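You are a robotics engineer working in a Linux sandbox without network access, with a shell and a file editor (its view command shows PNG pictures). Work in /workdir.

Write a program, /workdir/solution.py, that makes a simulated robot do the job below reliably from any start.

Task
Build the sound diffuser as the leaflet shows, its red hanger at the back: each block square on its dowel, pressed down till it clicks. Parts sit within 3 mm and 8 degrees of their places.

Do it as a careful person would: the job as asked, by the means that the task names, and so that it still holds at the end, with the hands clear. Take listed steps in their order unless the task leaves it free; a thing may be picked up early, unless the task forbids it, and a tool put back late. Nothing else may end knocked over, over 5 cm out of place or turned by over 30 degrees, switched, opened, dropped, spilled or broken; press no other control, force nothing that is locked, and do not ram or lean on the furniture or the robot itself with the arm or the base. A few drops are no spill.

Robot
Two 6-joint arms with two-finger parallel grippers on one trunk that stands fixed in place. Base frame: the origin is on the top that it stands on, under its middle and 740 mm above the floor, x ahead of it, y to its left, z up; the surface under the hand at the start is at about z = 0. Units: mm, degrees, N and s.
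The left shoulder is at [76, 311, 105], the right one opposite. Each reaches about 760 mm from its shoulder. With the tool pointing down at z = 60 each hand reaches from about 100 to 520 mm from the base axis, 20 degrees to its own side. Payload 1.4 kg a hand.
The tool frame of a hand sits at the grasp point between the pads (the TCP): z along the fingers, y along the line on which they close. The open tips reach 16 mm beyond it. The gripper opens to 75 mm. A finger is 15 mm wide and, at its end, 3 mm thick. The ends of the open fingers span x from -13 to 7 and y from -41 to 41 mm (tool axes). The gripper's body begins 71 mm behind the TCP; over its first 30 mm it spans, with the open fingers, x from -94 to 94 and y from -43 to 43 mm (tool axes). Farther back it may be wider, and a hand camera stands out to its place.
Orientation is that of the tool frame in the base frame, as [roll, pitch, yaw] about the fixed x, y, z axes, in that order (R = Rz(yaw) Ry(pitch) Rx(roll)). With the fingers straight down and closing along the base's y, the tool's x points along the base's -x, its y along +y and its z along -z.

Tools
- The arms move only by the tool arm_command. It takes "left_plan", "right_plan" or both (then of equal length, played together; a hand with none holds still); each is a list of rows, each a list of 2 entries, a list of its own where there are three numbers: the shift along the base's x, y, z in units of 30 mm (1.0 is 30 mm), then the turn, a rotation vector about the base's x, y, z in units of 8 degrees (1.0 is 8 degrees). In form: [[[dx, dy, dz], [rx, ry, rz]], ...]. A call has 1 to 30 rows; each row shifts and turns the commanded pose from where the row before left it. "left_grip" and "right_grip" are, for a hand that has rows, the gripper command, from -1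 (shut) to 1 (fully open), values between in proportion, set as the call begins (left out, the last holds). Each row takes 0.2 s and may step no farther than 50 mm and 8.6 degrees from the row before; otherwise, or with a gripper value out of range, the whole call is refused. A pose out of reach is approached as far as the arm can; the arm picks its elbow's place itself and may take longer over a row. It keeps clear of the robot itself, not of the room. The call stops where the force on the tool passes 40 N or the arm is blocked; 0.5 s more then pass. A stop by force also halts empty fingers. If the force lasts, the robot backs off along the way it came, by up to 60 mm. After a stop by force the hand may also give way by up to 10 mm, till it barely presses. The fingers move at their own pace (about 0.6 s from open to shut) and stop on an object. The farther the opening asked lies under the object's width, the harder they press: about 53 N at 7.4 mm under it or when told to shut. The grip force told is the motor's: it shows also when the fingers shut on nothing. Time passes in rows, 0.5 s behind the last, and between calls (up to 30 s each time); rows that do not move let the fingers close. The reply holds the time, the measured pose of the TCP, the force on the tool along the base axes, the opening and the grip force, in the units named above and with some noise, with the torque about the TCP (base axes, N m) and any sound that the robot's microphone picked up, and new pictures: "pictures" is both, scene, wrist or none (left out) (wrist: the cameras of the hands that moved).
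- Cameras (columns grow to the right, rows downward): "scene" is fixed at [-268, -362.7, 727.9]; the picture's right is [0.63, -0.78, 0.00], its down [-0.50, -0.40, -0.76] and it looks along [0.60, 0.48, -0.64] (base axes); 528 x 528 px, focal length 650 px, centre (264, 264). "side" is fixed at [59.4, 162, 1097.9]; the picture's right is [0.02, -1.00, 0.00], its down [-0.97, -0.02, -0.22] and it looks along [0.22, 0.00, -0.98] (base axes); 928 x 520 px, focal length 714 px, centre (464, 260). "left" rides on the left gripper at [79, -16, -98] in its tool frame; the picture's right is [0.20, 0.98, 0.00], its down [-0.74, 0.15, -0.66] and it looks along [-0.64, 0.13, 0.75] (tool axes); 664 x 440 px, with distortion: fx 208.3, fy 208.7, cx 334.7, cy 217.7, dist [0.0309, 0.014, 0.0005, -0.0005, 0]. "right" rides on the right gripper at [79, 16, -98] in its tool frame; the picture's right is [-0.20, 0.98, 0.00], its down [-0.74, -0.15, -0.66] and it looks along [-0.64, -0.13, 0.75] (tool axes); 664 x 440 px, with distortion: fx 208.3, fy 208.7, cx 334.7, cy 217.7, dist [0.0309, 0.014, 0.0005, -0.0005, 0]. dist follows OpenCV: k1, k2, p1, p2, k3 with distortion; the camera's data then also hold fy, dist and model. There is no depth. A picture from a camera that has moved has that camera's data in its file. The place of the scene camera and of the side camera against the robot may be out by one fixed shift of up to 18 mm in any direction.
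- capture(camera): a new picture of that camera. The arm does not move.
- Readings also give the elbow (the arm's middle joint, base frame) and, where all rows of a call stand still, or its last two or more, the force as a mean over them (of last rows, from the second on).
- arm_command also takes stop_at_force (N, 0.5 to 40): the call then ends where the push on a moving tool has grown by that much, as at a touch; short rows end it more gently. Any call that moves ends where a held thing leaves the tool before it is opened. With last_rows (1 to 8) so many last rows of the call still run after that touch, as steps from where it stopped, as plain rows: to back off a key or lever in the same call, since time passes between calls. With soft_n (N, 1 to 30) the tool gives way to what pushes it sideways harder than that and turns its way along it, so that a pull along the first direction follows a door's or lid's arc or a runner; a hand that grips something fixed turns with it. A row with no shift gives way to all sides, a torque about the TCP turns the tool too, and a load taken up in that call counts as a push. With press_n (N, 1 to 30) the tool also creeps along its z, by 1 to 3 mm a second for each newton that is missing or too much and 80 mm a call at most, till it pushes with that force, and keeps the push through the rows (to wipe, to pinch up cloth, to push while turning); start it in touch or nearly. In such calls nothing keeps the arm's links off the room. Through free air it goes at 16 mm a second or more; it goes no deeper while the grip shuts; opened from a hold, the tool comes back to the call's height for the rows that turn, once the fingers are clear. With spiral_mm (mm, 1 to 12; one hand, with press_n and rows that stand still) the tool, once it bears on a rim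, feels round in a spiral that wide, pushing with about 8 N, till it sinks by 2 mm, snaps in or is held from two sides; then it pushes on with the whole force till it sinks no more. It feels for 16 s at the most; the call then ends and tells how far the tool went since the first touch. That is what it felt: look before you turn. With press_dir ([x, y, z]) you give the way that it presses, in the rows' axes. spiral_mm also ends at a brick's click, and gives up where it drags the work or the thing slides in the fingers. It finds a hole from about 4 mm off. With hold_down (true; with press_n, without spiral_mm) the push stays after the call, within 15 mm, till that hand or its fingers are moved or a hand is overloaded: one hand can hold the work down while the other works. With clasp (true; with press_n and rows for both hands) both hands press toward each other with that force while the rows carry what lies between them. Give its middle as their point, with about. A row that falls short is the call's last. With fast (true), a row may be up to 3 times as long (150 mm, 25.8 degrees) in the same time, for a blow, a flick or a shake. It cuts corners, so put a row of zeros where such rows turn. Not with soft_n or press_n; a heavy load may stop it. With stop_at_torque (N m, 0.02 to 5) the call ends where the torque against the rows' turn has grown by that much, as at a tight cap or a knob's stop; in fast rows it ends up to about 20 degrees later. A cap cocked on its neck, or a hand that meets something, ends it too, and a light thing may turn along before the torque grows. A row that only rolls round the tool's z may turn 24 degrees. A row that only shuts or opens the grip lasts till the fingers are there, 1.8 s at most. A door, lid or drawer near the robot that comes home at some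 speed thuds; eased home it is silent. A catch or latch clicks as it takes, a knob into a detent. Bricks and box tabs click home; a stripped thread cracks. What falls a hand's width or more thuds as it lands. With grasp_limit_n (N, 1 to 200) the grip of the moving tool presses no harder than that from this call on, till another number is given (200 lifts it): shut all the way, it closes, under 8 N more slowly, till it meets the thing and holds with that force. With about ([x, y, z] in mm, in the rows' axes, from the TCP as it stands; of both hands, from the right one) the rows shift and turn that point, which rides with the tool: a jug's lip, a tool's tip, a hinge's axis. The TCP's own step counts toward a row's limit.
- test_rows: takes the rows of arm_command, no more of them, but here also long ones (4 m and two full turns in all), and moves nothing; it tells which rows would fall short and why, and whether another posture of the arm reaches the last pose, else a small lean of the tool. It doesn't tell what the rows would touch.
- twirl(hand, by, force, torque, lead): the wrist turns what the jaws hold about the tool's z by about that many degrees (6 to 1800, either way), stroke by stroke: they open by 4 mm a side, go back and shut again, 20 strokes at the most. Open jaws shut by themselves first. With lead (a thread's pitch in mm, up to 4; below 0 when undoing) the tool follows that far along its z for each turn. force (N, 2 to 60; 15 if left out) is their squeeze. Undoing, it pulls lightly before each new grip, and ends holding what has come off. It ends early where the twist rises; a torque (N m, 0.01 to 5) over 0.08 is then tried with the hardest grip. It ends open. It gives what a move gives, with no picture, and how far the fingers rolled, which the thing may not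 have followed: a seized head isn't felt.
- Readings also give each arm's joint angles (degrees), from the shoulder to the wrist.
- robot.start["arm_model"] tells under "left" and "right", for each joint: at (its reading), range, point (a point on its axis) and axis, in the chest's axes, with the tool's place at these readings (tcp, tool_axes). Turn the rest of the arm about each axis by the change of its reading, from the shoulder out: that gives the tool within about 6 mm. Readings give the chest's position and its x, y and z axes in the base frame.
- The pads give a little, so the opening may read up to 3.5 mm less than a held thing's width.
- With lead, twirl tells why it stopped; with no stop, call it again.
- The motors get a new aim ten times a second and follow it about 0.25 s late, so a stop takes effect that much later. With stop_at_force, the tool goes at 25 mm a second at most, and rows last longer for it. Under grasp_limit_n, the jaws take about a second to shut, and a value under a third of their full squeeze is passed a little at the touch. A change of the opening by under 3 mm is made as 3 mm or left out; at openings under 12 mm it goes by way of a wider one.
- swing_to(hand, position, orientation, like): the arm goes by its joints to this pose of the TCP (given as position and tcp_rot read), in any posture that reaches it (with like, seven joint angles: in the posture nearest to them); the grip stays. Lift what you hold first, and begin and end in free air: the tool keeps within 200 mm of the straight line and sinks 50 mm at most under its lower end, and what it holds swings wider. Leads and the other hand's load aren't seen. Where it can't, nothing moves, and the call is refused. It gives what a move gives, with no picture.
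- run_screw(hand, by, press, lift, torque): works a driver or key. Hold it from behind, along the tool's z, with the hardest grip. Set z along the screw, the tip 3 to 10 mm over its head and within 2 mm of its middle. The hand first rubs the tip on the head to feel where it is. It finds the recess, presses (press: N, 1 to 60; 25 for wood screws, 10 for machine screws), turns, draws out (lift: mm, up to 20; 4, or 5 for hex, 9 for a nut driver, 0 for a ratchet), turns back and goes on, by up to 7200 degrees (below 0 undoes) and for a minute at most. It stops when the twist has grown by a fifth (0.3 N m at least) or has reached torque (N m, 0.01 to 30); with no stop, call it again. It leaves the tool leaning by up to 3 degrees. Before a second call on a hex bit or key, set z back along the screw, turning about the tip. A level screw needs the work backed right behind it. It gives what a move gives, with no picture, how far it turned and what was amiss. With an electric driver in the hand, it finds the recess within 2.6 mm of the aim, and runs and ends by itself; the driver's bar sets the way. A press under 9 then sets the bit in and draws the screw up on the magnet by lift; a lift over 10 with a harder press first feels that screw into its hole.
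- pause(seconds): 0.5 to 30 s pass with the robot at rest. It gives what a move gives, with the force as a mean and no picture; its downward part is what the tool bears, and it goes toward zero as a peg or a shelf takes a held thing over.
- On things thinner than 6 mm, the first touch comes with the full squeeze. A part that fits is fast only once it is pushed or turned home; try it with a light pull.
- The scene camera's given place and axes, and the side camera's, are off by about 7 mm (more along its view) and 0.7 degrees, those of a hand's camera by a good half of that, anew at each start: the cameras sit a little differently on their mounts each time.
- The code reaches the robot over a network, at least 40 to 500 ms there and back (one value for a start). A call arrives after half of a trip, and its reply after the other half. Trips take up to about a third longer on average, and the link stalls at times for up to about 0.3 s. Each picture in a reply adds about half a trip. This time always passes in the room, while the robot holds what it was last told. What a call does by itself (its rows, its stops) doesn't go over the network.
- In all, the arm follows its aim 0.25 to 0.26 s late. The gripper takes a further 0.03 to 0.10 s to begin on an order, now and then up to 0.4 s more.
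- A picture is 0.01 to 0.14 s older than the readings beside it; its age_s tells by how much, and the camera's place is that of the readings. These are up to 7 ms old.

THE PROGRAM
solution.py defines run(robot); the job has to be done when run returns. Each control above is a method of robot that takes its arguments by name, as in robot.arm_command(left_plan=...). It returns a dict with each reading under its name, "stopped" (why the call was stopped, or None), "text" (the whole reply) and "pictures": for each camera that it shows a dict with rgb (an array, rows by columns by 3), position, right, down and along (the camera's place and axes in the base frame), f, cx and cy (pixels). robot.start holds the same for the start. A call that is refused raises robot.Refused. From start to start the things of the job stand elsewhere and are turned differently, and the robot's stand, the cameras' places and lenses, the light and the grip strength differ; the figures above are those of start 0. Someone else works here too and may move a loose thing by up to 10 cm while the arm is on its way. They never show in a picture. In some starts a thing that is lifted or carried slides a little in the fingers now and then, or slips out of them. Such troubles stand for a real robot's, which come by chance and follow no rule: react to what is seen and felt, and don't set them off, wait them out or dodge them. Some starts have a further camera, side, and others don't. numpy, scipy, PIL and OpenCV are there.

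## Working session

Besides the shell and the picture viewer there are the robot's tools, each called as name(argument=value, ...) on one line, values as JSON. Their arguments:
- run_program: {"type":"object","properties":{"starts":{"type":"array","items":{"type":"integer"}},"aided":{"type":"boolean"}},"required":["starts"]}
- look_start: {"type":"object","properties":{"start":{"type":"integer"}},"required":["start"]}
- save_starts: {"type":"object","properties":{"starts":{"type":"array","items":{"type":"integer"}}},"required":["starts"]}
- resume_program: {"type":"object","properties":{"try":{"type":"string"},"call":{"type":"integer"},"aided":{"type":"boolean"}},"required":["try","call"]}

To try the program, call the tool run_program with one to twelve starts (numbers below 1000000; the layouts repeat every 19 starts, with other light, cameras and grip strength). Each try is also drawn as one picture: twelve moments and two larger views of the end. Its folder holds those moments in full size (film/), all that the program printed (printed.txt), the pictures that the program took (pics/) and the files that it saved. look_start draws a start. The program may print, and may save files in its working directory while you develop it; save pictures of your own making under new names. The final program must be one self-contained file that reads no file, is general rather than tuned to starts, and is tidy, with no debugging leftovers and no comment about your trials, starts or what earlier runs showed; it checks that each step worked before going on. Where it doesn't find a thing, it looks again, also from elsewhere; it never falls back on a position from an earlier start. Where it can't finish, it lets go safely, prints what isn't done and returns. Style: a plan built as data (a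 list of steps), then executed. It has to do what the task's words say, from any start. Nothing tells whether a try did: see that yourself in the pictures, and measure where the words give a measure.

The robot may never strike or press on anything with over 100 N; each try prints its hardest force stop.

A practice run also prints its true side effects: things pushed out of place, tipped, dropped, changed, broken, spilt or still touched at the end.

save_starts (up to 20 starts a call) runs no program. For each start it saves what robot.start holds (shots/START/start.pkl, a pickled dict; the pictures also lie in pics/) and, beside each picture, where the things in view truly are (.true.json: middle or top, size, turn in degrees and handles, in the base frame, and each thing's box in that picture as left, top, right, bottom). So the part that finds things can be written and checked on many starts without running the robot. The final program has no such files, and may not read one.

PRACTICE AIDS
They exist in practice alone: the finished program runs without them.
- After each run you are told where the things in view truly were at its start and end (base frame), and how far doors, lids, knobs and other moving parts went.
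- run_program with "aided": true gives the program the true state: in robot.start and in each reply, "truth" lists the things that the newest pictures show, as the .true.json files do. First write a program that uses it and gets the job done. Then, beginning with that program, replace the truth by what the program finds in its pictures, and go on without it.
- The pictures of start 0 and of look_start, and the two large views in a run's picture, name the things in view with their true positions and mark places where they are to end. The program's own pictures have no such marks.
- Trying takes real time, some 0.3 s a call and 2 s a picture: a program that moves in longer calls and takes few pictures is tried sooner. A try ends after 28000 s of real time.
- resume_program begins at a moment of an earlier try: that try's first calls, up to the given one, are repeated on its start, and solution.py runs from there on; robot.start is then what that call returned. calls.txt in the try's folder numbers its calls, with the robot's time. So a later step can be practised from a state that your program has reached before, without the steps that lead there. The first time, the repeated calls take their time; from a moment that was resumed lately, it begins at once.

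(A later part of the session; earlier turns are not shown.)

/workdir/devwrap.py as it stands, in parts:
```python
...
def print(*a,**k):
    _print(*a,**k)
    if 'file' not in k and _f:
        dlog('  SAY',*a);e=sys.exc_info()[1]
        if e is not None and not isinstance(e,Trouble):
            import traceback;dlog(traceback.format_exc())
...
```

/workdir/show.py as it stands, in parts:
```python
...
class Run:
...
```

```bash
cd /workdir && cat src/4_blocks.py src/6_room.py
```

```text
# ------------------------------------------------------------------------------ finding the blocks

TRAY_TOP = 6.0


class Search:
    """Rates poses of a block by how well its outline fits what no known block accounts for."""

    def __init__(self, world, views, colour):
        self.views, self.colour, self.maps, self.rng = views, colour, [], world.rng
        for view in views:
            own, table, paper, wood = (view.shows[m] / np.float32(255) for m in (colour, "table", "paper", "wood"))
            unknown, nearness = own.copy(), np.float32(view.clear == 0) / 40
            for block in world.blocks:
                pose = world.block_pose(block, view)
                if pose is None:
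                    continue
                corners = apply(inv(view.pose) @ pose, CORNERS * (block_half(block.colour) + 2))
                if corners[:, 2].min() > 10:
                    mask = np.zeros(own.shape, np.uint8)
                    fill(mask, view.pixels(corners))
                    nearness = np.maximum(nearness, mask / np.float32(norm(corners.mean(0)) + 20))
                    unknown *= 1 - mask * (block.colour == colour)
            ground = table + paper + wood * (0.3 if colour == "cream" else 1)
            self.maps.append(cv2.GaussianBlur(shares(np.dstack([unknown, own, ground, 1 - 40 * nearness])), (0, 0), 1.2))

    def rate(self, poses, depth):
        if len(poses) > 2000:
            return np.concatenate([self.rate(part, depth) for part in np.array_split(poses, 2)])
        edges = block_edges(self.colour, 4 * depth + 2).astype(np.float32)
        first, second = edges[:, 3:6], edges[:, 6:9]
        total, seen = np.zeros(len(poses)), np.zeros(len(poses))
        for view, maps in zip(self.views, self.maps):
            distance = norm(poses[:, :3, 3] - view.pose[:3, 3])
            weight = np.exp(-(distance / 430) ** 4)
            eye = apply(inv(poses), view.pose[None, :3, 3])[:, 0]
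            outline = (eye @ first.T > (edges[:, :3] * first).sum(1)) != (eye @ second.T > (edges[:, :3] * second).sum(1))
            outline &= (weight > 0.05)[:, None]
            if not outline.any():
                continue
            to_camera = (inv(view.pose) @ poses).astype(np.float32)
            inner, outer = (sample(maps, view.pixels(apply(to_camera, edges[:, :3] + s * depth * (first + second))[outline]))
                            for s in (-1, 1))
            rows = np.nonzero(outline)[0]
            clear = (inner[:, 3] > 1 - 40 / distance[rows]) & (outer[:, 3] > 0.5)
            weight = weight * 2 / len(edges)
            total += weight * np.bincount(rows, clear * (inner[:, 0] * (1 - outer[:, 1]) - inner[:, 2]), len(poses))
            seen += weight * np.bincount(rows, clear, len(poses))
        return total / (seen + 0.15) - 0.15 * (self.colour == "cream") * (abs(poses[:, 2, 2]) < 0.7)

    def places(self, room, level, least):
        """Points at this level over the table where the views agree on the colour, the leaflet's drawings aside."""
        allowed = (room.to_leaflet > 8) & (room.to_edge > 6)
        points = room.grid[allowed] + Z * level
        shown = sum(sample(maps, view.project(points)) * view.sees(points)[:, None]
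                    * np.exp(-(norm(points - view.pose[:3, 3])[:, None] / 430) ** 4)
                    for view, maps in zip(self.views, self.maps))
        share = np.zeros(allowed.shape, np.float32)
        share[allowed] = shown[:, 0] / (shown[:, 0] + shown[:, 2] + 0.1 + 0.3 * (shown[:, 3] - shown[:, :3:2].sum(1)).clip(0))
        return points[cv2.blur(share, (5, 5))[allowed] > least]

    def ranked(self, poses):
        return poses[np.argsort(-self.rate(poses, 5.0))] if len(poses) else poses

    def resting(self, room):
        """Standing and lying poses, the likeliest first."""
        ways = ((HEIGHT[self.colour], spin(2, np.arange(0, 90, 15))), (WIDTH, spin(2, np.arange(0, 180, 12)) @ spin(1, 90)))
        return self.ranked(np.concatenate([rigid(self.places(room, (height + TRAY_TOP) / 2, 0.5)[::2, None], turns).reshape(-1, 4, 4)
                                           for height, turns in ways]))

    def tumbled(self, room, count=12000):
        """Poses at any slant, on an edge or on top of other things, the likeliest first."""
        points = np.concatenate([self.places(room, level, 0.6) for level in range(20, 130, 8)])
        if not len(points):
            return np.zeros((0, 4, 4))
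        return self.ranked(rigid(self.rng.choice(points, count), Rotation.random(count, self.rng).as_matrix()))

    def refine(self, pose, doubt):
        centre, mean, shape = pose[:3, 3], np.zeros(6), np.diag(np.square(doubt))
        for depth in (5.0, 4.0, 3.0, 3.0, 3.0):
            draws = self.rng.multivariate_normal(mean, shape, 160)
            best = draws[np.argsort(-self.rate(about(draws, centre) @ pose, depth))[:16]]
            mean, shape = best.mean(0), 0.3 * shape + 0.7 * np.cov(best.T)
        return about(mean, centre) @ pose

    def best(self, room, poses):
        """The score and the pose of the best of these poses; those that sink into things or lack support count less."""
        if not len(poses):
            return 0.0, None
        poses = np.array(poses)
        points = apply(poses, block_edges(self.colour)[:, :3])
        touch = np.min([box_distance(points, *box).min(1) for box in room.obstacles(lost=False)], 0)
        level, slant = points[..., 2].min(1), np.degrees(np.arccos(np.minimum(abs(poses[:, 2, :3]).max(1), 1)))
        loose = np.minimum(touch - 8, np.maximum(2 * slant - 20, level - 12))
        scores = self.rate(poses, 3.0) - 0.02 * (np.clip(loose, 0, 12) + np.maximum(-4 - np.minimum(touch, level), 0))
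        return scores.max(), poses[scores.argmax()]


def overlap(pose, colour, others):
    """Which of the other blocks' poses reach well into this block."""
    inside = np.array([[0, 0, z] for z in np.linspace(-1, 1, 5)]) * (block_half(colour)[2] - 15)
    return box_distance(apply(others, inside), pose, block_half(colour)).min(1) < 9


def support(views, pose, colour):
    """The height of what a block rests on, the table or a tray, and the doubt of it."""
    around = apply(pose, CORNERS * (block_half(colour) + 4)) * (1, 1, 0)
    table, wood = (sum(sample(v.shows[m], v.project(around)) * v.sees(around) * (norm(around - v.pose[:3, 3]) < 450)
                       for v in views) for m in ("table", "wood"))
    if (table > 2 * wood).all():
        return 0.0, 0.4
    if (wood > 2 * table).all():
        return TRAY_TOP, 0.7
    return TRAY_TOP / 2, 3.0


def rivals(pose, colour):
    """The pose, and for a block that is nearly a cube the other ways of resting that look much like it."""
    turns = rigid(R=[np.eye(3), spin(0, 90), spin(1, 90)])
    return pose @ turns[:3 if abs(HEIGHT[colour] - WIDTH) <= 10 else 1]


def detect_blocks(room, views):
    """Gives rough poses to missing blocks that the views show; returns those blocks."""
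    world, found = room.world, []
    for colour in HEIGHT:
        missing = [b for b in world.missing() if b.colour == colour]
        guesses = Search(world, views, colour).resting(room) if missing else ()
        for block in missing:
            search = Search(world, views, colour)
            score, pose = search.best(room, [search.refine(rival, [4, 4, 2, 0.01, 0.01, 8])
                                             for guess in search.ranked(guesses[:600])[:1] for rival in rivals(guess, colour)])
            slanted = (0.0, None)
            if block.last is not None or score < 0.3:
                _, rough = search.best(room, [search.refine(guess, [5, 5, 6, 14, 14, 14]) for guess in search.tumbled(room)[:8]])
                if rough is not None:
                    slanted = search.best(room, [search.refine(rival, [3, 3, 4, 6, 6, 6]) for rival in rivals(rough, colour)])
            if slanted[0] > max(score + 0.06, 0.4):
                pose, doubt = slanted[1], [4, 4, 4, 5, 5, 5]
            elif score > 0.3:
                level, unsure = support(views, pose, colour)
                pose[2, 3], doubt = abs(pose[2, :3]) @ block_half(colour) + level, [5, 5, unsure, unsure, unsure, 6]
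            else:
                break
            world.reset(block, pose @ rigid(R=spin(0, 180 * (pose[2, 2] < -0.5))), doubt)
            block.sure = 0.0
            found.append(block)
            guesses = guesses[~overlap(pose, colour, guesses)]
    return found


# ----------------------------------------------------------------------------- keeping clear

CELL = 4.0
MAP = np.array([[-140.0, -560.0], [720.0, 880.0]])
POSTS = ((0, 0, 80), (60, 300, 60), (60, -300, 105))  # the camera's pole, the left arm's foot, the other arm: x, y, radius
FLAT_THINGS = 9.0  # the height of trays and boards
PANEL_OUTLINE = np.vstack([box_edges(np.r_[PANEL_HALF, 0], "wood", 20.0)[:, :3], CORNERS * np.r_[PANEL_HALF, 0],
                           HANGER.mean(0) + CORNERS * (HANGER[1] - HANGER[0]) / 2]) * (1, 1, 0)
FAR = 40.0  # distances count up to this
BODY = np.array(  # the hand behind its fingers, as balls in the tool's frame: x, y, z, radius
    [(x, y, -78, 10) for x in (-87, -65, -43, -20, 3) for y in (-38, -13, 13, 38)]
    + [(-44, 0, z, 32) for z in (-105, -135, -165)] + [(-44, 0, z, 38) for z in (-205, -245)]
    + [(x, 0, -114, 12) for x in (0, 25, 50)], float)


def balls(points, radius=0.0):
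    return np.c_[points.reshape(-1, 3), np.full(points.size // 3, radius)]


def hand_balls(hand, width):
    return np.vstack([balls(finger_points(width)), BODY, (88, -16 * SIDE[hand], -108, 21)])


def block_balls(colour, pose=np.eye(4)):
    steps = np.stack(np.meshgrid(*[(-1, 0, 1)] * 3), -1).reshape(-1, 3)
    return balls(apply(pose, steps * block_half(colour)))


def distance_map(blocked):
    return cv2.distanceTransform((~blocked).astype(np.uint8), cv2.DIST_L2, 5) * CELL - CELL / 2


def cells(points):
    return (points[..., :2] - MAP[0]) / CELL


def patches(mask):
    """A mask's larger patches."""
    _, labels, stats, _ = cv2.connectedComponentsWithStats(cv2.morphologyEx(np.uint8(mask), cv2.MORPH_OPEN, np.ones((3, 3))))
    areas = stats[1:, cv2.CC_STAT_AREA]
    return np.isin(labels, 1 + np.nonzero(areas > 0.3 * areas.max(initial=0))[0])


class Room:
    """A map of the table, the trays and the leaflet, and how near things come to what stands there."""

    def __init__(self, world):
        self.world = world
        self.grid = np.stack(np.meshgrid(*(np.arange(low, high, CELL) for low, high in MAP.T), [0.0]), -1)[:, :, 0]
        self.table, self.paper, self.wood, self.bare, self.to_edge = np.zeros((5,) + self.grid.shape[:2], np.float32)
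        self.to_leaflet = np.full_like(self.table, 999)
        self.failures = []  # hands and tool poses that have led to trouble

    def learn(self, view):
        pixels = view.project(self.grid)
        table, paper, cream, wood = (sample(view.shows[m], pixels) for m in ("table", "paper", "cream", "wood"))
        weight = 0.6 * sample(view.clear, pixels) * np.exp(-(norm(self.grid - view.pose[:3, 3]) / 520) ** 4)
        for known, seen in ((self.table, table), (self.paper, paper), (self.wood, wood)):
            known += weight * (seen - (table + paper + cream + wood) * known)
        self.bare = (cv2.medianBlur(self.table, 3) > np.maximum(0.3, self.paper)).astype(np.float32)
        top = patches(self.bare)
        self.to_edge = distance_map(~(np.maximum.accumulate(top) & np.maximum.accumulate(top[::-1])[::-1]))
        sheet = np.uint8(patches((self.paper > np.maximum(0.2, self.table)) & (self.grid[..., 0] > 420)))
        if sheet.any():
            fill(sheet, np.argwhere(sheet)[:, ::-1])
            self.to_leaflet = distance_map(sheet > 0)

    def trays(self):
        return (cv2.medianBlur(self.wood, 3) > 0.6) & (self.to_edge > 0)

    def obstacles(self, skip=None, lost=True):
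        world = self.world
        boxes = [(b.pose, block_half(b.colour)) for b in world.loose() if b is not skip]
        for thing in world.lost() if lost else ():  # may be anywhere near where it was
            blocks, reach = (world.seated().values(), 240) if thing is world.panel else ([thing], 110)
            boxes.append((rigid(thing.last), np.array([reach, reach, FLOOR + max([WIDTH] + [HEIGHT[b.colour] for b in blocks])])))
        if world.panel.pose is not None and skip is not world.panel:
            pose = world.panel.pose
            boxes += world.panel_boxes(pose)[1:] + [(pose, np.r_[PANEL_HALF, RIM_TOP])]
            boxes += [(pose @ rigid(slot_place(slot)), np.array([DOWEL_RADIUS, DOWEL_RADIUS, DOWEL_TOP]))
                      for slot in SLOTS if slot not in world.seated()]
        return boxes

    def clearance(self, hand, poses, shape, skip=None, walls=0.0):
        """For each pose, how far the balls of a shape keep from everything; walls count that much farther."""
        if len(poses) > 1500:
            return np.concatenate([self.clearance(hand, part, shape, skip, walls) for part in np.array_split(poses, 2)])
        points = apply(poses.astype(np.float32), shape[:, :3].astype(np.float32)).reshape(-1, 3)
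        (x, y, z), radii = points.T.copy(), np.tile(shape[:, 3].astype(np.float32), len(poses))
        leaflet = FAR * 3 - sample(FAR * 3 - self.to_leaflet, cells(points - 0.2 * np.outer(z, X)))
        wall = np.minimum.reduce([leaflet] + [np.hypot(x - px, y - py * SIDE[hand]) - radius for px, py, radius in POSTS])
        nearest = np.minimum(wall + walls, z - FLAT_THINGS * (sample(self.bare, cells(points)) < 0.99))
        for pose, half in self.obstacles(skip):
            reach = abs(pose[:3, :3]) @ half + FAR
            near = np.nonzero((abs(y - pose[1, 3]) - radii < reach[1]) & (z - radii < pose[2, 3] + reach[2]))[0]
            near = near[abs(x[near] - pose[0, 3]) - radii[near] < reach[0]]
            nearest[near] = np.minimum(nearest[near], box_distance(points[near], pose, half))
        return np.minimum((nearest - radii).reshape(len(poses), len(shape)).min(1), FAR)

    def setbacks(self, hand, tools):
        """How often tool poses much like these have led to trouble."""
        return sum((norm(tools[:, :3, 3] - T[:3, 3]) < 35) & ((tools[:, :3, :3] * T[:3, :3]).sum((1, 2)) > 2.85)
                   for failed, T in self.failures if failed == hand)

    def elbow_room(self, floor, moving=None):
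        """A map of the distance to the nearest place that isn't free floor of this kind; the panel may be moving."""
        taken, own = (floor < 0.5).astype(np.uint8), np.zeros(floor.shape, np.uint8)
        fill(own, cells(apply(self.world.panel.pose, PANEL_OUTLINE)))
        taken[cv2.dilate(own, np.ones((7, 7) if moving else (1, 1))) > 0] = not moving
        for block in self.world.loose():
            fill(taken, cells(apply(block.pose, CORNERS * block_half(block.colour))))
        return distance_map(taken > 0)
```

```bash
cd /workdir && cat src/7_plan.py devwrap.py replay.py odd.sh seg.sh brief.sh
```

```text
# -------------------------------------------------------------------------------------- planning

RELEASE = 52.0  # the opening that just frees a block
REGRASP = 8.0  # the cost of one more move, against those of tight room and stretched joints
PANEL_AHEAD = 335.0  # so far ahead, the hands have room over all of its dowels
QUARTERS = rigid(R=spin(2, (0, 90, 180, 270)))


@lru_cache(None)
def grasps(colour):
    """Tool poses in a block's frame, and what each costs."""
    half = block_half(colour)
    heights = sorted({end * max(half[2] - depth, 0) for depth in (9, 14, 20, 32) for end in (1, -1)})
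    tilt, z = (a.ravel() for a in np.meshgrid(np.arange(-180, 180, 5), heights))
    x = -4 * np.sin(np.radians(tilt)) * (abs(wrap(tilt, 180)) > 42)
    holds = tool_pose(np.c_[x, 0 * x, z], 0, tilt) @ rigid(-PAD)
    free = (box_distance(apply(holds, BODY[:, :3]), np.eye(4), half) - BODY[:, 3]).min(1) > 10
    return holds[free], np.interp(half[2] - abs(z[free]), (9, 14, 20), (1.5, 0.6, 0))


def tilt_of(holds):
    return np.degrees(np.arccos(np.clip(-holds[..., 2, 2], -1, 1)))


def leeway(world, hand, tools):
    return slack(ik(hand, tools) - world.offset(hand))


def hold_costs(room, hand, block, places, holds, lift):
    """What it costs to have the hand on a block at each place in each hold, and the tool poses for that."""
    tools = (places[:, None] @ QUARTERS)[:, None] @ holds[:, None]
    flat, cost = tools.reshape(-1, 4, 4), np.full(tools.shape[:3], np.inf)
    index = np.nonzero((flat[:, 2, 2] < -0.3) & (abs(flat[:, 2, 1]) < 0.75))[0]
    spare = np.minimum(leeway(room.world, hand, flat[index]) - 3, leeway(room.world, hand, raised(flat[index], lift)) - 1.5)
    index, spare = index[spare > 0], spare[spare > 0]
    if len(index):
        clear = room.clearance(hand, flat[index], hand_balls(hand, RELEASE), block)
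        cost.flat[index] = np.where(clear > 1.5, 14 * np.exp(-clear / 3.5) + 5 * np.exp(-spare / 5), np.inf)
        cost.flat[index] += 3 * room.setbacks(hand, flat[index]) + 4 * flat[index, 2, 1] ** 2
    return cost.min(2), np.take_along_axis(tools, cost.argmin(2)[..., None, None, None], 2)[:, :, 0]


def free_spots(room, near, count=12):
    """Places on the table and the trays, well apart, where a block can be set down on its way from near to the panel."""
    grid = room.grid[::3, ::3].reshape(-1, 3)
    table, tray = (sample(room.elbow_room(floor), cells(grid)) for floor in (room.bare, room.trays()))
    grid, space = grid + np.outer(tray > table, Z * TRAY_TOP), np.maximum(table, tray)
    reach = np.array([norm((grid - BASE[hand])[:, :2]) for hand in HANDS])
    roomy = (space > 54) & (grid[:, 0] > 130) & (reach.min(0) > 190) & (reach.min(0) < 450)
    worth = np.minimum(space, 75) + 0.3 * np.minimum(sample(room.to_edge, cells(grid)), 120) - 0.04 * detour(room, near, grid)
    worth, spots = np.where(roomy, worth, -np.inf), []
    while len(spots) < count and np.isfinite(worth.max()):
        spots.append(grid[worth.argmax()])
        worth[norm(grid - spots[-1]) < 75] = -np.inf
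    return np.reshape(spots, (-1, 3))


def detour(room, start, points):
    return norm((points - start)[:, :2]) + norm((points - room.world.panel.pose[:3, 3])[:, :2])


def gates(world, slot):
    """What a block passes on its way down to a slot: the tops of the blocks around and then the dowel's,
    each as the place over the slot where its foot has most room."""
    around = [(slot_place(other) - slot_place(slot), HEIGHT[b.colour]) for other, b in world.seated().items()
              if abs(np.subtract(other, slot)).max() == 1]
    shifts, result = np.array([(x, y, 0) for x in (-1.2, 0, 1.2) for y in (-1.2, 0, 1.2)]), []
    for level in sorted({height for _, height in around}, reverse=True):
        gaps = np.array([abs(place - shifts).max(1) - WIDTH for place, height in around if height >= level])
        result.append(shifts[np.argmin(np.exp(-gaps).sum(0) + 0.01 * norm(shifts))] + Z * level)
    return result + [Z * (DOWEL_TOP - FLOOR)]


def entry_height(world, slot):
    return gates(world, slot)[0][2]


class Journey:
    """The cheapest way for a block to a free dowel of its colour, if need be by way of the table:
    to change hands, to stand it up or to take a better hold."""

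    def __init__(self, room, block, origin):
        self.room, self.world, self.block, self.origin = room, room.world, block, origin
        self.slots = [s for s in SLOTS if LEAFLET[s[0]][s[1]] == block.colour and s not in self.world.seated()]
        self.holds, self.hold_cost = grasps(block.colour)
        costs = np.array([self.seat_costs(hand, self.holds) for hand in HANDS])
        least = np.minimum((costs + self.hold_cost).min((0, 2)), 15)
        self.delay = 1.3 * (least.max() - least)  # the hardest slots come first, while there is most room
        self.onward = dict(zip(HANDS, (costs + self.delay[:, None]).min(1)))
        self.stages = self.remaining = None

    def seat_costs(self, hand, holds):
        tilt = tilt_of(holds) * np.sign(-holds[:, 2, 0])
        awkward = np.where((tilt > -12) & (tilt < 42), 0.003 * (tilt - 17) ** 2, np.inf)
        return awkward + np.array([hold_costs(self.room, hand, self.block, (self.world.panel.pose @ self.world.seat(slot))[None],
                                              holds, entry_height(self.world, slot) + 20)[0][0] for slot in self.slots])

    def stage(self):
        """Works out what remains to be done from each way of resting on a free spot."""
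        height, here = HEIGHT[self.block.colour], self.origin
        rests = np.concatenate([rigid(Z * height / 2, spin(2, np.arange(0, 90, 22.5))),
                                rigid(Z * WIDTH / 2, spin(2, np.arange(0, 360, 22.5)) @ spin(1, 90))])
        self.stages = (rigid(free_spots(self.room, here)[:, None]) @ rests).reshape(-1, 4, 4)
        effort = REGRASP + 0.004 * detour(self.room, here, self.stages[:, :3, 3])
        costs = {hand: hold_costs(self.room, hand, self.block, self.stages, self.holds, 30)[0] for hand in HANDS}
        for _ in range(3):
            self.remaining = effort + np.min([(costs[h] + self.hold_cost + self.onward[h]).min(1) for h in HANDS], 0)
            for hand in HANDS:
                by_table = np.min(costs[hand] + self.remaining[:, None], 0, initial=np.inf)
                self.onward[hand] = np.minimum(self.onward[hand], by_table)

    def pick(self, hands=HANDS):
        """The cost of the whole way, the hand that picks the block and its pose."""
        options = []
        for hand in hands:
            cost, tools = hold_costs(self.room, hand, self.block, self.block.pose[None], self.holds, 30)
            total = cost[0] + self.hold_cost + self.onward[hand]
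            options.append((total.min(), hand, tools[0, total.argmin()]))
        best = min(options, key=lambda option: option[0])
        if best[0] > REGRASP + 3 and self.stages is None:
            self.stage()
            return self.pick(hands)
        return best

    def destination(self):
        """For the block as it is held: a slot, or None for the table, and its pose there."""
        hand, hold = self.block.hand, inv(self.block.pose)[None]
        costs = self.seat_costs(hand, hold)[:, 0] + self.delay + (np.inf if self.block.askew else 0)
        if costs.min() > REGRASP + 2:
            if self.stages is None:
                self.stage()
            by_table = hold_costs(self.room, hand, self.block, self.stages, hold, 30)[0][:, 0]
            costs = np.r_[costs, by_table + np.minimum(self.remaining, 99)]
        best = costs.argmin()
        if np.isinf(costs[best]):
            raise Trouble("the block can't be set down as it is held")
        if best >= len(self.slots):
            return None, self.stages[best - len(self.slots)]
        return self.slots[best], self.world.panel.pose @ self.world.seat(self.slots[best])


def lifted(hand, q, level, back=0.0):
    """Joint angles with the tool raised to a level and drawn toward the arm's foot; the tool may lean more."""
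    T = fk(hand, q)
    out = (T[:3, 3] - BASE[hand]) * (1, 1, 0)
    back = min(back, max(norm(out) - 230, 0))
    for more in (0, 20, 50, 100):
        angles = ik(hand, rigid(Z * max(level - T[2, 3], 0) - out / norm(out) * (back + more)) @ T)
        if np.isfinite(angles).all():
            return np.clip(angles, np.minimum(q, LIMITS[:, 0] + 4), np.maximum(q, LIMITS[:, 1] - 4))
    return q


def route(room, hand, start, goal, shape, margin):
    """Joint angles that lead up, across and down again, as low as leaves that margin."""
    def clearance(stops):
        return room.clearance(hand, fk(hand, densify(np.array(stops), 2.5)), shape, walls=15).min()

    ends = [(q, fk(hand, q)[2, 3], min(clearance([q]), margin) - 3) for q in (start, goal)]
    low, best = min(height for _, height, _ in ends), (-np.inf, None)
    for rise, back in sorted(itertools.product((0, 25, 50, 80, 115, 155, 200), (0, 60, -60, 130)), key=norm):
        level = low + rise
        legs = [[q] + [lifted(hand, q, z) for z in np.linspace(height, level, 4)[1:] if z > height] for q, height, _ in ends]
        across = [lifted(hand, q, level, back) for q in (start, goal)]
        spare = min([clearance(leg) - need for leg, (_, _, need) in zip(legs, ends)]
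                    + [clearance([legs[0][-1], *across, legs[1][-1]]) - margin])
        if spare > best[0] + 1:
            best = spare, legs[0][1:] + across + legs[1][::-1]
        if spare >= 0:
            break
    if best[0] < -margin:
        raise Trouble("there is no clear way")
    return best[1]


def panel_path(room):
    """The panel's way: to where it has room to turn, round to its heading, and on to where the hands reach it well."""
    pose = room.world.panel.pose
    angle = wrap(HEADING - heading(pose))
    turns = spin(2, heading(pose) + np.linspace(0, angle, 2 + int(abs(angle) / 5)))
    centres = pose[:3, 3] + np.array([(x, y, 0) for x in range(-120, 121, 6) for y in range(-150, 151, 6)])
    swept = cells(centres[:, None, None] + PANEL_OUTLINE @ flip(turns))
    space = np.minimum(sample(room.elbow_room(room.bare, moving=True), swept).min(2), 16)
    leaflet = np.minimum(sample(room.to_leaflet, swept).min(2), 32)
    goal = centres[np.argmax(space[:, -1] + 0.5 * leaflet[:, -1] - 0.1 * abs(centres[:, 0] - PANEL_AHEAD) - 0.03 * centres[:, 1])]
    pivot = centres[np.argmax(space.min(1) + 0.3 * leaflet.min(1) - 0.02 * (norm(centres - pose[:3, 3]) + 2 * norm(centres - goal)))]
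    return np.concatenate([straight(pose, rigid(pivot, turns[0]), 4), rigid(pivot, turns[1:]),
                           straight(rigid(pivot, turns[-1]), rigid(goal, turns[-1]), 4)[1:]])


def panel_stroke(room):
    """The hand and the tool poses that take the panel farthest along its way, held by its middle dowels."""
    world, path = room.world, panel_path(room)
    options = []
    for hand, yaw, tilt in itertools.product(HANDS, (90, 270), (12, 4, 22)):
        tools = path @ tool_pose(Z * (FLOOR + 3.5), yaw, tilt) @ rigid((-3, 0, -16))
        spare = np.minimum(leeway(world, hand, tools), leeway(world, hand, raised(tools, 35))) - 3
        clear = room.clearance(hand, tools, hand_balls(hand, 66), world.panel) - 5
        count = np.argmin(np.r_[np.minimum(spare, clear) > 0, False])
        if count:
            options.append((count + 0.02 * min(spare[:count].min(), 10), hand, tools[:count]))
    if not options:
        raise Trouble("the panel is out of reach")
    return max(options, key=lambda option: option[0])[1:]


def viewpoints(hand, target, yaws, heights=np.arange(150, 221, 10)):
    """Tool poses whose camera has the target just ahead of the fingers, and how awkward each is."""
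    yaw, tilt, roll, z = (a.ravel() for a in np.meshgrid(yaws, np.arange(-20, 41, 4), np.arange(-24, 25, 6), heights))
    R = tool_pose(0 * Z, yaw, tilt, roll)[:, :3, :3]
    sight, eye = R @ (-0.34, 0, 0.94), R @ MOUNT[hand][:3, 3]
    tools = rigid(target + sight * ((z + eye[:, 2] - target[2]) / sight[:, 2])[:, None] - eye, R)
    q = ik(hand, tools)
    good = slack(q) > 5
    return tools[good], (abs(tilt) + 0.7 * abs(roll) - 0.25 * z)[good]
# dev instrumentation: appended after core for development runs
import sys,time,pickle,functools
sys.path.insert(0,'/workdir')
from devlog import Log
np.set_printoptions(precision=1,suppress=True,linewidth=220)
_f=None;_robot=None;_B=None
def dlog(*a):
    print(f'[{_robot.n}]',*a,file=_f,flush=True)
def _d(x):
    if isinstance(x,Thing):
        p=x.pose;return f"{x.colour}#{(x.span.start-42)//6}"+('' if p is None else f"{'(hand)' if x.hand else '|' if p[2,2]>.7 else '_'}{p[:3,3]}s{x.sure:.1f}")
    if isinstance(x,Arm):return x.hand
    if isinstance(x,np.ndarray) and x.shape==(4,4):return f"T{x[:3,3]}t{np.degrees(np.arctan2(-x[2,0],-x[2,2])):.0f}y{heading(x@rigid(R=spin(1,180))):.0f}"
    if isinstance(x,(list,tuple)):return '('+' '.join(_d(i) for i in x)+')' if len(x)<7 else f'<{len(x)}>'
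    if isinstance(x,(View,Journey)) or callable(x):return ''
    return str(x)[:40]
def _trace(cls,name):
    f=getattr(cls,name)
    @functools.wraps(f)
    def g(self,*a,**k):
        dlog(name,*map(_d,a))
        try:r=f(self,*a,**k)
        except Trouble as e:raise
        if r is False and name in('pick','insert','put_down','lower'):dlog('  !!',name,'-> False')
        return r
    setattr(cls,name,g)
for n in 'turn_panel pick put_down insert press_home recover regain search find lower'.split():_trace(Builder,n)
_obs=World.observe
def _observe(self,view,sought=()):
    was={t:t.pose for t in [self.panel]+self.blocks if t.pose is not None}
    gone=_obs(self,view,sought)
    s=''
    for t in dict.fromkeys([self.panel,*sought,*gone,*filter(None,[self.held(view.hand)])]):
        if t.pose is not None:
            c,sh=self.agreement(view,t);s+=f' {t.colour}:{c}/{sh:.2f}{gap(was[t],t.pose)}'
    dlog('    look',view.hand,s,'GONE '+' '.join(map(_d,gone)) if gone else '')
    _robot.note(state=(self.errors,[(t.colour,t.pose,t.hand,t.slot,t.sure) for t in [self.panel]+self.blocks]),n=_robot.n)
    return gone
World.observe=_observe
_cmd=Arm.command
def _command(self,*a,**k):
    r=_cmd(self,*a,**k);rp=self.reply;b=self.world.held(self.hand)
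    F=np.array(rp[self.hand+'_wrist_force']);s=''
    fr=sys._getframe(1)
    names=[]
    while fr:names.append(fr.f_code.co_name);fr=fr.f_back
    if b and 'insert' in names and 'hover' not in names and self.world.panel.pose is not None:
        P=inv(self.world.panel.pose)@self.pose@b.pose;ft=apply(P,-Z*HEIGHT[b.colour]/2);sl=min(SLOTS,key=lambda s:norm(slot_place(s)-ft))
        s=f" foot{ft-slot_place(sl)-Z*FLOOR} lean{np.degrees(P[:2,2])} yaw{wrap(heading(P),90):.1f}"
    if s or self.stop or rp.get('heard') or norm(F)>9:dlog('      cmd',[n for n in names if n not in('follow','glide','g','nudge','_command2')][0],s,'F',F,'w',self.width,rp.get('heard') or '',(self.stop or '')[:150])
    return r
Arm.command=_command
import json
_opt=json.load(open('/workdir/tmp/dev.json'));_rng=np.random.default_rng(_opt.get('seed',0))
_cmd2=Arm.command
def _command2(self,aims=(),rest=2,width=None):
    fr=sys._getframe(2);b=self.world.held(self.hand)
    if b and fr.f_code.co_name=='travel' and len(aims)>6 and _rng.random()<_opt.get('drop',0):
        k=int(_rng.uniform(_opt.get('from',.2),1)*(len(aims)-2));dlog('  !! TEST DROP',_d(b))
        _cmd2(self,aims[:k],0) if k else None;_cmd2(self,aims[k:k+3],1,60);_cmd2(self,(),4,0);self.stop='left the tool';return False
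    return _cmd2(self,aims,rest,width)
Arm.command=_command2
_print=print
def print(*a,**k):
    _print(*a,**k)
    if 'file' not in k and _f:
        dlog('  SAY',*a);e=sys.exc_info()[1]
        if e is not None and not isinstance(e,Trouble):
            import traceback;dlog(traceback.format_exc())
_slide=slide_seen
def slide_seen(view,mount,pose,colour):
    r=_slide(view,mount,pose,colour)
    if r is not None:dlog('  SLID',gap(pose,r))
    return r
_init=Builder.__init__
def _i(self,robot):
    global _B;_B=self;_init(self,robot)
Builder.__init__=_i
_run=run
def run(robot):
    global _f,_robot
    _f=open('trace.txt','w');_robot=Log(robot);t=time.process_time()
    try:_run(_robot)
    finally:
        w=_B.world
        print('calls',_robot.n,'cpu',round(time.process_time()-t),'seated',len(w.seated()),'home',sum(b.home for b in w.blocks),'heading',None if w.panel.pose is None else round(heading(w.panel.pose),1))
from show import *
import os
def state(f,i):
    """world and room of a run at call i"""
    R=Run(f);w=R.world(i);room=Room(w);name='tmp/room_'+f.split('/')[1]+f'_{i}.pkl'
    if os.path.exists(name):room.__dict__.update(pickle.load(open(name,"rb")))
    else:
        caps=[j for j,c in enumerate(R.calls[:i+1]) if c[0]=='capture']
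        for j in caps[:16]+caps[16:][-12:]:room.learn(R.view(j,R.world(max(j,min(R.states)))))
        pickle.dump(maps(room),open(name,"wb"))
    return R,w,room
def draw(room,s=2):
    im=np.dstack([room.bare*90+40]*3).astype('u1');im[room.wood>.5]=(40,110,160);im[room.to_edge<=0]//=3;im[room.to_leaflet<=0]=(255,255,255)
    im=cv2.resize(im,None,fx=s,fy=s,interpolation=0)
    for pose,half in room.obstacles():
        cv2.polylines(im,[cv2.convexHull(np.round(cells(apply(pose,CORNERS*half))*s).astype(np.int32))],True,(0,200,255))
    for p in free_spots(room,room.world.panel.pose[:3,3]):cv2.circle(im,tuple(np.round(cells(p)*s).astype(int)),4,(0,255,0),-1)
    return np.ascontiguousarray(im.transpose(1,0,2)[::-1,::-1])
def maps(room):return {k:v for k,v in room.__dict__.items() if isinstance(v,np.ndarray)}
#!/bin/bash
# only what went amiss, for each run dir given
for d in "$@"; do echo "== $d $(grep -h '^calls' $d/printed.txt) picks $(grep -c '\] pick' $d/trace.txt) puts $(grep -c '\] put_down' $d/trace.txt)"; grep -E '!!|SAY|SLID|Error|regain|press_home|search' $d/trace.txt | grep -v "SAY calls" | sed -E 's/ +/ /g; s/T\[/[/; s/\[ /[/g' | cut -c1-130 | head -${N:-25}; done
#!/bin/bash
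# seg.sh DIR lo hi [width]
awk -F'[][]' -v a=$2 -v b=$3 '$2>=a && $2<=b' $1/trace.txt | sed -E 's/ +/ /g; s/T\[/[/; s/\[ /[/g; s/ \]/]/g; s/-?0\. /0 /g' | cut -c1-${4:-170}
#!/bin/bash
# short trace: actions and troubles only
grep -v -E "^\[[0-9]+\]       cmd|\] lower|     look " $1/trace.txt | sed -E 's/ +/ /g; s/T\[/[/; s/\[ /[/g' | cut -c1-${2:-150}
```

```bash
cd /workdir && export OMP_NUM_THREADS=1 && ./seg.sh runs/016_start0 880 900 220; cat show.py devlog.py; python3 - <<'E'
from show import *
R=Run('runs/016_start0')
for i in range(888,895):
    c=R.calls[i]
    print(i,c[0],{k:(np.round(v,2).tolist() if 'plan' in k else v) for k,v in c[1].items()})
    print(c[2]['text'][:900])
E
```

```text
[880] cmd thread foot[-1.7 0.6 35.7] lean[0.2 -0.2] yaw-0.3 F [0.6 0.2 0.] w 39.2 
[881] cmd thread foot[-1.8 0.5 35.6] lean[0.2 -0.2] yaw-0.3 F [0.9 -0.9 0.4] w 39.2 
[882] cmd thread foot[-1.9 0.5 35.5] lean[0.3 -0.2] yaw-0.2 F [-0.1 -0.3 0.5] w 39.2 
[883] cmd thread foot[0.3 1.4 35.7] lean[0.2 -0.4] yaw-0.7 F [1.1 -1. 0.5] w 39.2 
[884] cmd thread foot[-1.5 1.2 35.7] lean[0.2 -0.4] yaw-0.3 F [0.6 0.5 -0.6] w 39.2 
[885] cmd thread foot[-2. -2.6 20.8] lean[0.6 3.6] yaw-0.2 F [0.2 -0.3 -0.8] w 39.2 
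[886] cmd sink foot[0.2 2.1 19.4] lean[0 -0.2] yaw-0.2 F [0.7 0.3 0.7] w 39.2 
[887] cmd thread foot[1.3 3.1 19.] lean[-0.2 -0.3] yaw-0.1 F [1. 0.9 0.3] w 39.2 
[888] cmd thread foot[0.4 3.3 19.6] lean[-0.2 -0.6] yaw0.2 F [0.6 0.4 -0.5] w 39.2 
[889] cmd thread foot[-0.6 0.4 6.7] lean[0.2 2.7] yaw0.4 F [0.3 -0.6 -0.5] w 39.2 
[890] cmd sink foot[0.2 1. 1.7] lean[-0.1 -0.6] yaw-0.1 F [0.2 -0.2 3.] w 39.2 
[891] cmd press foot[0 -1.3 -2.] lean[0 0.4] yaw-0.1 F [0.2 1.5 10.7] w 39.2 out of reach
[892] cmd relax foot[0 -1.4 -2.1] lean[0 0.4] yaw-0.1 F [-0.1 -0.1 10.6] w 39.2 
[893] cmd grip foot[-4.2 -42.9 -24.8] lean[0.9 8.7] yaw-0.0 F [0 -0.2 0.1] w 64.4 
[894] cmd rise F [-0.4 0.4 0.9] w 64.4 out of reach
[894] SAY set_blocks: the left arm was stopped: out of reach
[894] recover
[896] press_home brown#2
[899] look left wood:211/0.86[0.1 -0.2 0 0 0 -0.3] 
from dv import *
class Run:
    def __init__(s,f):
        A=load(f+'/log.pkl');s.calls=[x for x in A if x[0]!='note'];s.states={x[1]['n']:x[1]['state'] for x in A if x[0]=='note' and 'n' in x[1]}
    def reading(s,i,h):
        while h+'_position' not in s.calls[i][2]:i-=1
        r=s.calls[i][2];return ik(h,read_pose(r,h)),r[h+'_gripper_width']
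    def world(s,i):
        w=World();e,T=s.states[max(k for k in s.states if k<=i)];w.errors={h:v.copy() for h,v in e.items()}
        for t,(c,p,h,sl,su) in zip([w.panel]+w.blocks,T):t.pose,t.hand,t.slot,t.sure=p,h,sl,su
        return w
    def view(s,i,w=None):
        n,k,r=s.calls[i];h=k['camera'];first=next(x[2]['pictures'][h] for x in s.calls[1:] if x[0]=='capture' and x[1]['camera']==h)
        v=View(r['pictures'][h],h,*s.reading(i,h),table_tone(tones(first['rgb'])));(w or s.world(i)).place_view(v);return v
    def truth(s,i,name):return [t for t in s.calls[i][2].get('truth',[]) if name in t['name']]
if __name__=='__main__':
    R=Run(sys.argv[1]);ims=[];sc=float(sys.argv[2])
    for a in sys.argv[3:]:
        i=int(a.rstrip('cr'));w=R.world(i) if i>=min(R.states) else R.world(min(R.states));v=R.view(i,w)
        im=cv2.resize(classes(v),None,fx=sc,fy=sc) if a[-1]=='c' else cv2.resize(np.clip(v.image[:,:,::-1]*1.3,0,255).astype('u1'),None,fx=sc,fy=sc) if a[-1]=='r' else overlay(w,v,s=sc,gain=1.3)
        im=im[:int(330*sc)];cv2.putText(im,a,(4,20),0,.7,(255,255,255),2);ims.append(im)
    cv2.imwrite('tmp/a.png',mont(ims,max(1,int(2000//(664*sc)))))
import pickle,numpy as np,os,time
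class Log:
    """Wraps the robot and records each call with its reply."""
    def __init__(s,robot):
        s.r=robot;s.start=robot.start;s.Refused=robot.Refused;s.f=open('log.pkl','wb');s.n=0
        s.dump('start',{},robot.start)
    def dump(s,n,k,r):
        import cv2
        r=dict(r)
        if r.get('pictures'):
            r['pictures']={c:{**p,'rgb':cv2.imencode('.jpg',p['rgb'],[cv2.IMWRITE_JPEG_QUALITY,97,cv2.IMWRITE_JPEG_SAMPLING_FACTOR,cv2.IMWRITE_JPEG_SAMPLING_FACTOR_444])[1]} for c,p in r['pictures'].items()}
        pickle.dump((n,k,r),s.f);s.f.flush()
    def note(s,**k): pickle.dump(('note',k,{}),s.f);s.f.flush()
    def __getattr__(s,n):
        f=getattr(s.r,n)
        def g(**k):
            r=f(**k);s.n+=1;s.dump(n,k,r);return r
        return g
def load(path):
    import cv2
    out=[]
    with open(path,'rb') as f:
        while True:
            try:n,k,r=pickle.load(f)
            except Exception:break
            for p in (r.get('pictures') or {}).values(): p['rgb']=cv2.imdecode(p['rgb'],1)
            out.append((n,k,r))
    return out
888 arm_command {'left_plan': [[[0.01, 0.09, 0.0], [0.0, 0.0, 0.09]], [[0.0, 0.0, 0.0], [0.0, 0.0, 0.0]], [[0.0, 0.0, 0.0], [0.0, 0.0, 0.0]], [[0.0, 0.0, 0.0], [0.0, 0.0, 0.0]]]}
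clock: 1835.3
left_position: [280.5, 283.6, 111.1]
left_tcp_rot: [-178.2, 30.6, -177.6]
left_wrist_force: [0.6, 0.4, -0.5]
left_mean force: [0.93, -0.31, -0.15]
left_ft_torque: [-0.02, 0.01, -0.05]
left_gripper_width: 39.2
left_grasp_force: 52.6
left_joint angles: [4.3, -30.9, 0.0, 132.7, 47.7, 91.6, 5.8]
left_elbow: [-55.1, 309.0, 332.0]
right_position: [253.0, -471.3, 182.9]
right_tcp_rot: [179.9, 13.4, 149.8]
right_wrist_force: [-0.1, 0.3, 0.4]
right_mean force: [0.21, -0.2, 0.02]
right_ft_torque: [0.01, -0.01, 0.03]
right_gripper_width: 64.4
right_grasp_force: 0.1
right_joint angles: [-41.4, -4.3, 0.0, 94.7, 76.5, 87.4, -10.8]
right_elbow: [59.8, -300.0, 368.0]
left joints allow a turn about the tool's z of: [140.0, -120.0]
chest position: [-0.1, -0.1, 105.1]
chest axes: [[1.0, 0.0, 0.0], [0.0, 1.0, 0.0], [0.0, 0.0, 1.0]]
889 arm_command {'left_plan': [[[-0.01, 0.0, -0.55], [0.04, 0.59, 0.0]], [[0.0, 0.0, 0.0], [0.0, 0.0, 0.0]], [[0.0, 0.0, 0.0], [0.0, 0.0, 0.0]], [[0.0, 0.0, 0.0], [0.0, 0.0, 0.0]]]}
clock: 1836.9
left_position: [282.0, 284.1, 98.5]
left_tcp_rot: [-178.7, 27.3, -177.7]
left_wrist_force: [0.3, -0.6, -0.5]
left_mean force: [0.23, -0.21, 0.15]
left_ft_torque: [-0.04, -0.01, -0.03]
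left_gripper_width: 39.2
left_grasp_force: 53.2
left_joint angles: [4.2, -27.3, 0.0, 132.7, 47.2, 91.6, 5.7]
left_elbow: [-41.2, 307.1, 339.9]
right_position: [253.0, -471.3, 182.9]
right_tcp_rot: [179.9, 13.4, 149.8]
right_wrist_force: [0.2, 0.3, -0.2]
right_mean force: [0.2, -0.09, 0.33]
right_ft_torque: [0.05, -0.02, 0.03]
right_gripper_width: 64.4
right_grasp_force: 0.1
right_joint angles: [-41.4, -4.3, 0.0, 94.7, 76.5, 87.4, -10.8]
right_elbow: [59.8, -300.0, 368.0]
left joints allow a turn about the tool's z of: [130.0, -120.0]
chest position: [-0.1, -0.1, 105.1]
chest axes: [[1.0, 0.0, 0.0], [0.0, 1.0, 0.0], [0.0, 0.0, 1.0]]
890 arm_command {'left_plan': [[[0.0, -0.0, 0.02], [-0.03, -0.39, 0.0]], [[-0.07, -0.05, -0.15], [0.07, -0.17, -0.23]], [[0.0, 0.0, 0.0], [0.0, 0.0, 0.0]], [[0.0, 0.0, 0.0], [0.0, 0.0, 0.0]], [[0.0, 0.0, 0.0], [0.0, 0.0, 0.0]]]}
clock: 1838.8
left_position: [278.1, 283.6, 93.2]
left_tcp_rot: [-178.3, 30.6, -178.0]
left_wrist_force: [0.2, -0.2, 3.0]
left_mean force: [0.2, 0.01, 1.76]
left_ft_torque: [-0.02, 0.12, 0.03]
left_gripper_width: 39.2
left_grasp_force: 52.9
left_joint angles: [4.4, -31.5, 0.0, 137.1, 43.8, 91.6, 5.5]
left_elbow: [-58.0, 309.0, 329.9]
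right_position: [253.0, -471.3, 182.9]
right_tcp_rot: [179.9, 13.4, 149.7]
right_wrist_force: [-0.3, -0.3, -0.4]
right_mean force: [0.52, -0.05, 0.16]
right_ft_torque: [0.03, 0.01, 0.02]
right_gripper_width: 64.4
right_grasp_force: 0.1
right_joint angles: [-41.4, -4.3, 0.0, 94.7, 76.5, 87.4, -10.8]
right_elbow: [59.8, -300.0, 368.0]
left joints allow a turn about the tool's z of: [130.0, -120.0]
chest position: [-0.1, -0.1, 105.1]
chest axes: [[1.0, 0.0, 0.0], [0.0, 1.0, 0.0], [0.0, 0.0, 1.0]]
891 arm_command {'left_plan': [[[-0.71, 0.04, -0.5], [0.02, 0.8, 0.04]], [[-0.71, 0.04, -0.5], [0.02, 0.8, 0.04]], [[0.0, 0.0, 0.0], [0.0, 0.0, 0.0]], [[0.0, 0.0, 0.0], [0.0, 0.0, 0.0]], [[0.0, 0.0, 0.0], [0.0, 0.0, 0.0]]]}
clock: 1839.9
left_position: [277.1, 283.7, 89.6]
left_tcp_rot: [-178.4, 29.6, -178.0]
left_wrist_force: [0.2, 1.5, 10.7]
left_ft_torque: [0.01, -0.06, 0.05]
left_gripper_width: 39.2
left_grasp_force: 52.9
left_joint angles: [4.3, -30.7, 0.0, 137.1, 44.0, 91.5, 5.5]
left_elbow: [-54.8, 308.9, 332.0]
left hand out of reach, approached as far as the arm can: row 2 (row 2: the arm would meet the robot's body; short by 5.0 mm and 1.0 degrees)
right_position: [252.9, -471.3, 182.9]
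right_tcp_rot: [179.9, 13.4, 149.7]
right_wrist_force: [0.4, 0.4, 0.9]
right_ft_torque: [-0.01, 0.02, -0.03]
right_gripper_width: 64.4
right_grasp_force: 0.1
right_joint angles: [-41.4, -4.4, 0.0, 94.7, 76.5, 87.4, -10.8]
right_elbow: [59.8, -300.0, 368.0]
left joints allow a turn about the tool's z of: [0.0, -120.0]
chest position: [-0.1, -0.1, 105.1]
chest axes: [[1.0, 0.0, 0.0001], [0.0, 1.0, 0.0001], [-0.0001, 
892 arm_command {'left_plan': [[[0.0, 0.0, 0.0], [0.0, 0.0, 0.0]], [[0.0, 0.0, 0.0], [0.0, 0.0, 0.0]], [[0.0, 0.0, 0.0], [0.0, 0.0, 0.0]]]}
clock: 1841.4
left_position: [277.0, 283.7, 89.5]
left_tcp_rot: [-178.4, 29.6, -178.0]
left_wrist_force: [-0.1, -0.1, 10.6]
left_mean force: [0.19, 0.09, 11.02]
left_ft_torque: [0.02, -0.01, 0.01]
left_gripper_width: 39.2
left_grasp_force: 52.7
left_joint angles: [4.3, -30.7, 0.0, 137.1, 44.0, 91.5, 5.5]
left_elbow: [-54.8, 308.9, 332.0]
right_position: [252.9, -471.3, 182.9]
right_tcp_rot: [179.9, 13.4, 149.7]
right_wrist_force: [0.7, 0.4, -0.2]
right_mean force: [0.21, -0.03, -0.16]
right_ft_torque: [-0.02, -0.04, 0.05]
right_gripper_width: 64.4
right_grasp_force: 0.1
right_joint angles: [-41.4, -4.4, 0.0, 94.7, 76.5, 87.4, -10.8]
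right_elbow: [59.8, -300.0, 368.0]
left joints allow a turn about the tool's z of: [0.0, -120.0]
chest position: [-0.1, -0.1, 105.1]
chest axes: [[1.0, 0.0, 0.0001], [0.0, 1.0, 0.0001], [-0.0001, -0.0001, 1.0]]
893 arm_command {'left_plan': [[[0, 0, 0], [0, 0, 0]], [[0, 0, 0], [0, 0, 0]], [[0, 0, 0], [0, 0, 0]], [[0, 0, 0], [0, 0, 0]]], 'left_grip': 0.7066666666666668}
clock: 1843.2
left_position: [246.8, 286.2, 66.8]
left_tcp_rot: [-179.5, 21.3, -178.5]
left_wrist_force: [0.0, -0.2, 0.1]
left_mean force: [0.19, 0.09, 1.69]
left_ft_torque: [0.0, -0.01, 0.01]
left_gripper_width: 64.4
left_grasp_force: 0.0
left_joint angles: [4.4, -29.4, 0.0, 139.6, 48.5, 91.6, 5.5]
left_elbow: [-49.0, 307.9, 335.0]
right_position: [252.9, -471.3, 182.9]
right_tcp_rot: [179.9, 13.4, 149.7]
right_wrist_force: [0.4, 1.1, 0.6]
right_mean force: [0.13, -0.17, 0.2]
right_ft_torque: [-0.01, -0.02, 0.04]
right_gripper_width: 64.4
right_grasp_force: 0.0
right_joint angles: [-41.4, -4.4, 0.0, 94.7, 76.5, 87.4, -10.8]
right_elbow: [59.8, -300.0, 368.0]
left joints allow a turn about the tool's z of: [0.0, -120.0]
chest position: [-0.1, -0.1, 105.1]
chest axes: [[1.0, 0.0, 0.0], [0.0, 1.0, 0.0], [0.0, 0.0, 1.0]]
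894 arm_command {'left_plan': [[[-0.99, 0.08, -0.21], [0.07, 0.92, -0.0]], [[-0.01, 0.0, 0.42], [0.0, 0.0, -0.0]], [[-0.01, 0.0, 0.43], [-0.0, -0.0, 0.0]], [[0.0, -0.0, 0.12], [0.02, 0.26, -0.0]], [[0.0, 0.0, 0.0], [0.0, 0.0, 0.0]]]}
clock: 1844.2
left_position: [246.8, 286.2, 66.8]
left_tcp_rot: [-179.5, 21.3, -178.5]
left_wrist_force: [-0.4, 0.4, 0.9]
left_ft_torque: [-0.02, -0.04, 0.01]
left_gripper_width: 64.4
left_grasp_force: 0.0
left_joint angles: [4.4, -29.4, 0.0, 139.7, 48.5, 91.6, 5.5]
left_elbow: [-49.0, 307.9, 335.0]
left hand out of reach, approached as far as the arm can: row 1 (row 1: the arm would meet the robot's body; short by 31.0 mm and 7.0 degrees)
right_position: [252.9, -471.2, 182.9]
right_tcp_rot: [179.9, 13.4, 149.7]
right_wrist_force: [0.1, 0.2, -0.7]
right_ft_torque: [0.03, -0.02, 0.0]
right_gripper_width: 64.4
right_grasp_force: 0.0
right_joint angles: [-41.4, -4.4, 0.0, 94.7, 76.5, 87.4, -10.8]
right_elbow: [59.8, -300.0, 368.0]
left joints allow a turn about the tool's z of: [0.0, -120.0]
chest position: [-0.1, -0.1, 105.1]
chest axes: [[1.0, 0.0, 0.0], [0.0, 1.0, 0.0], [0.0, 0.0, 1.0]]
```

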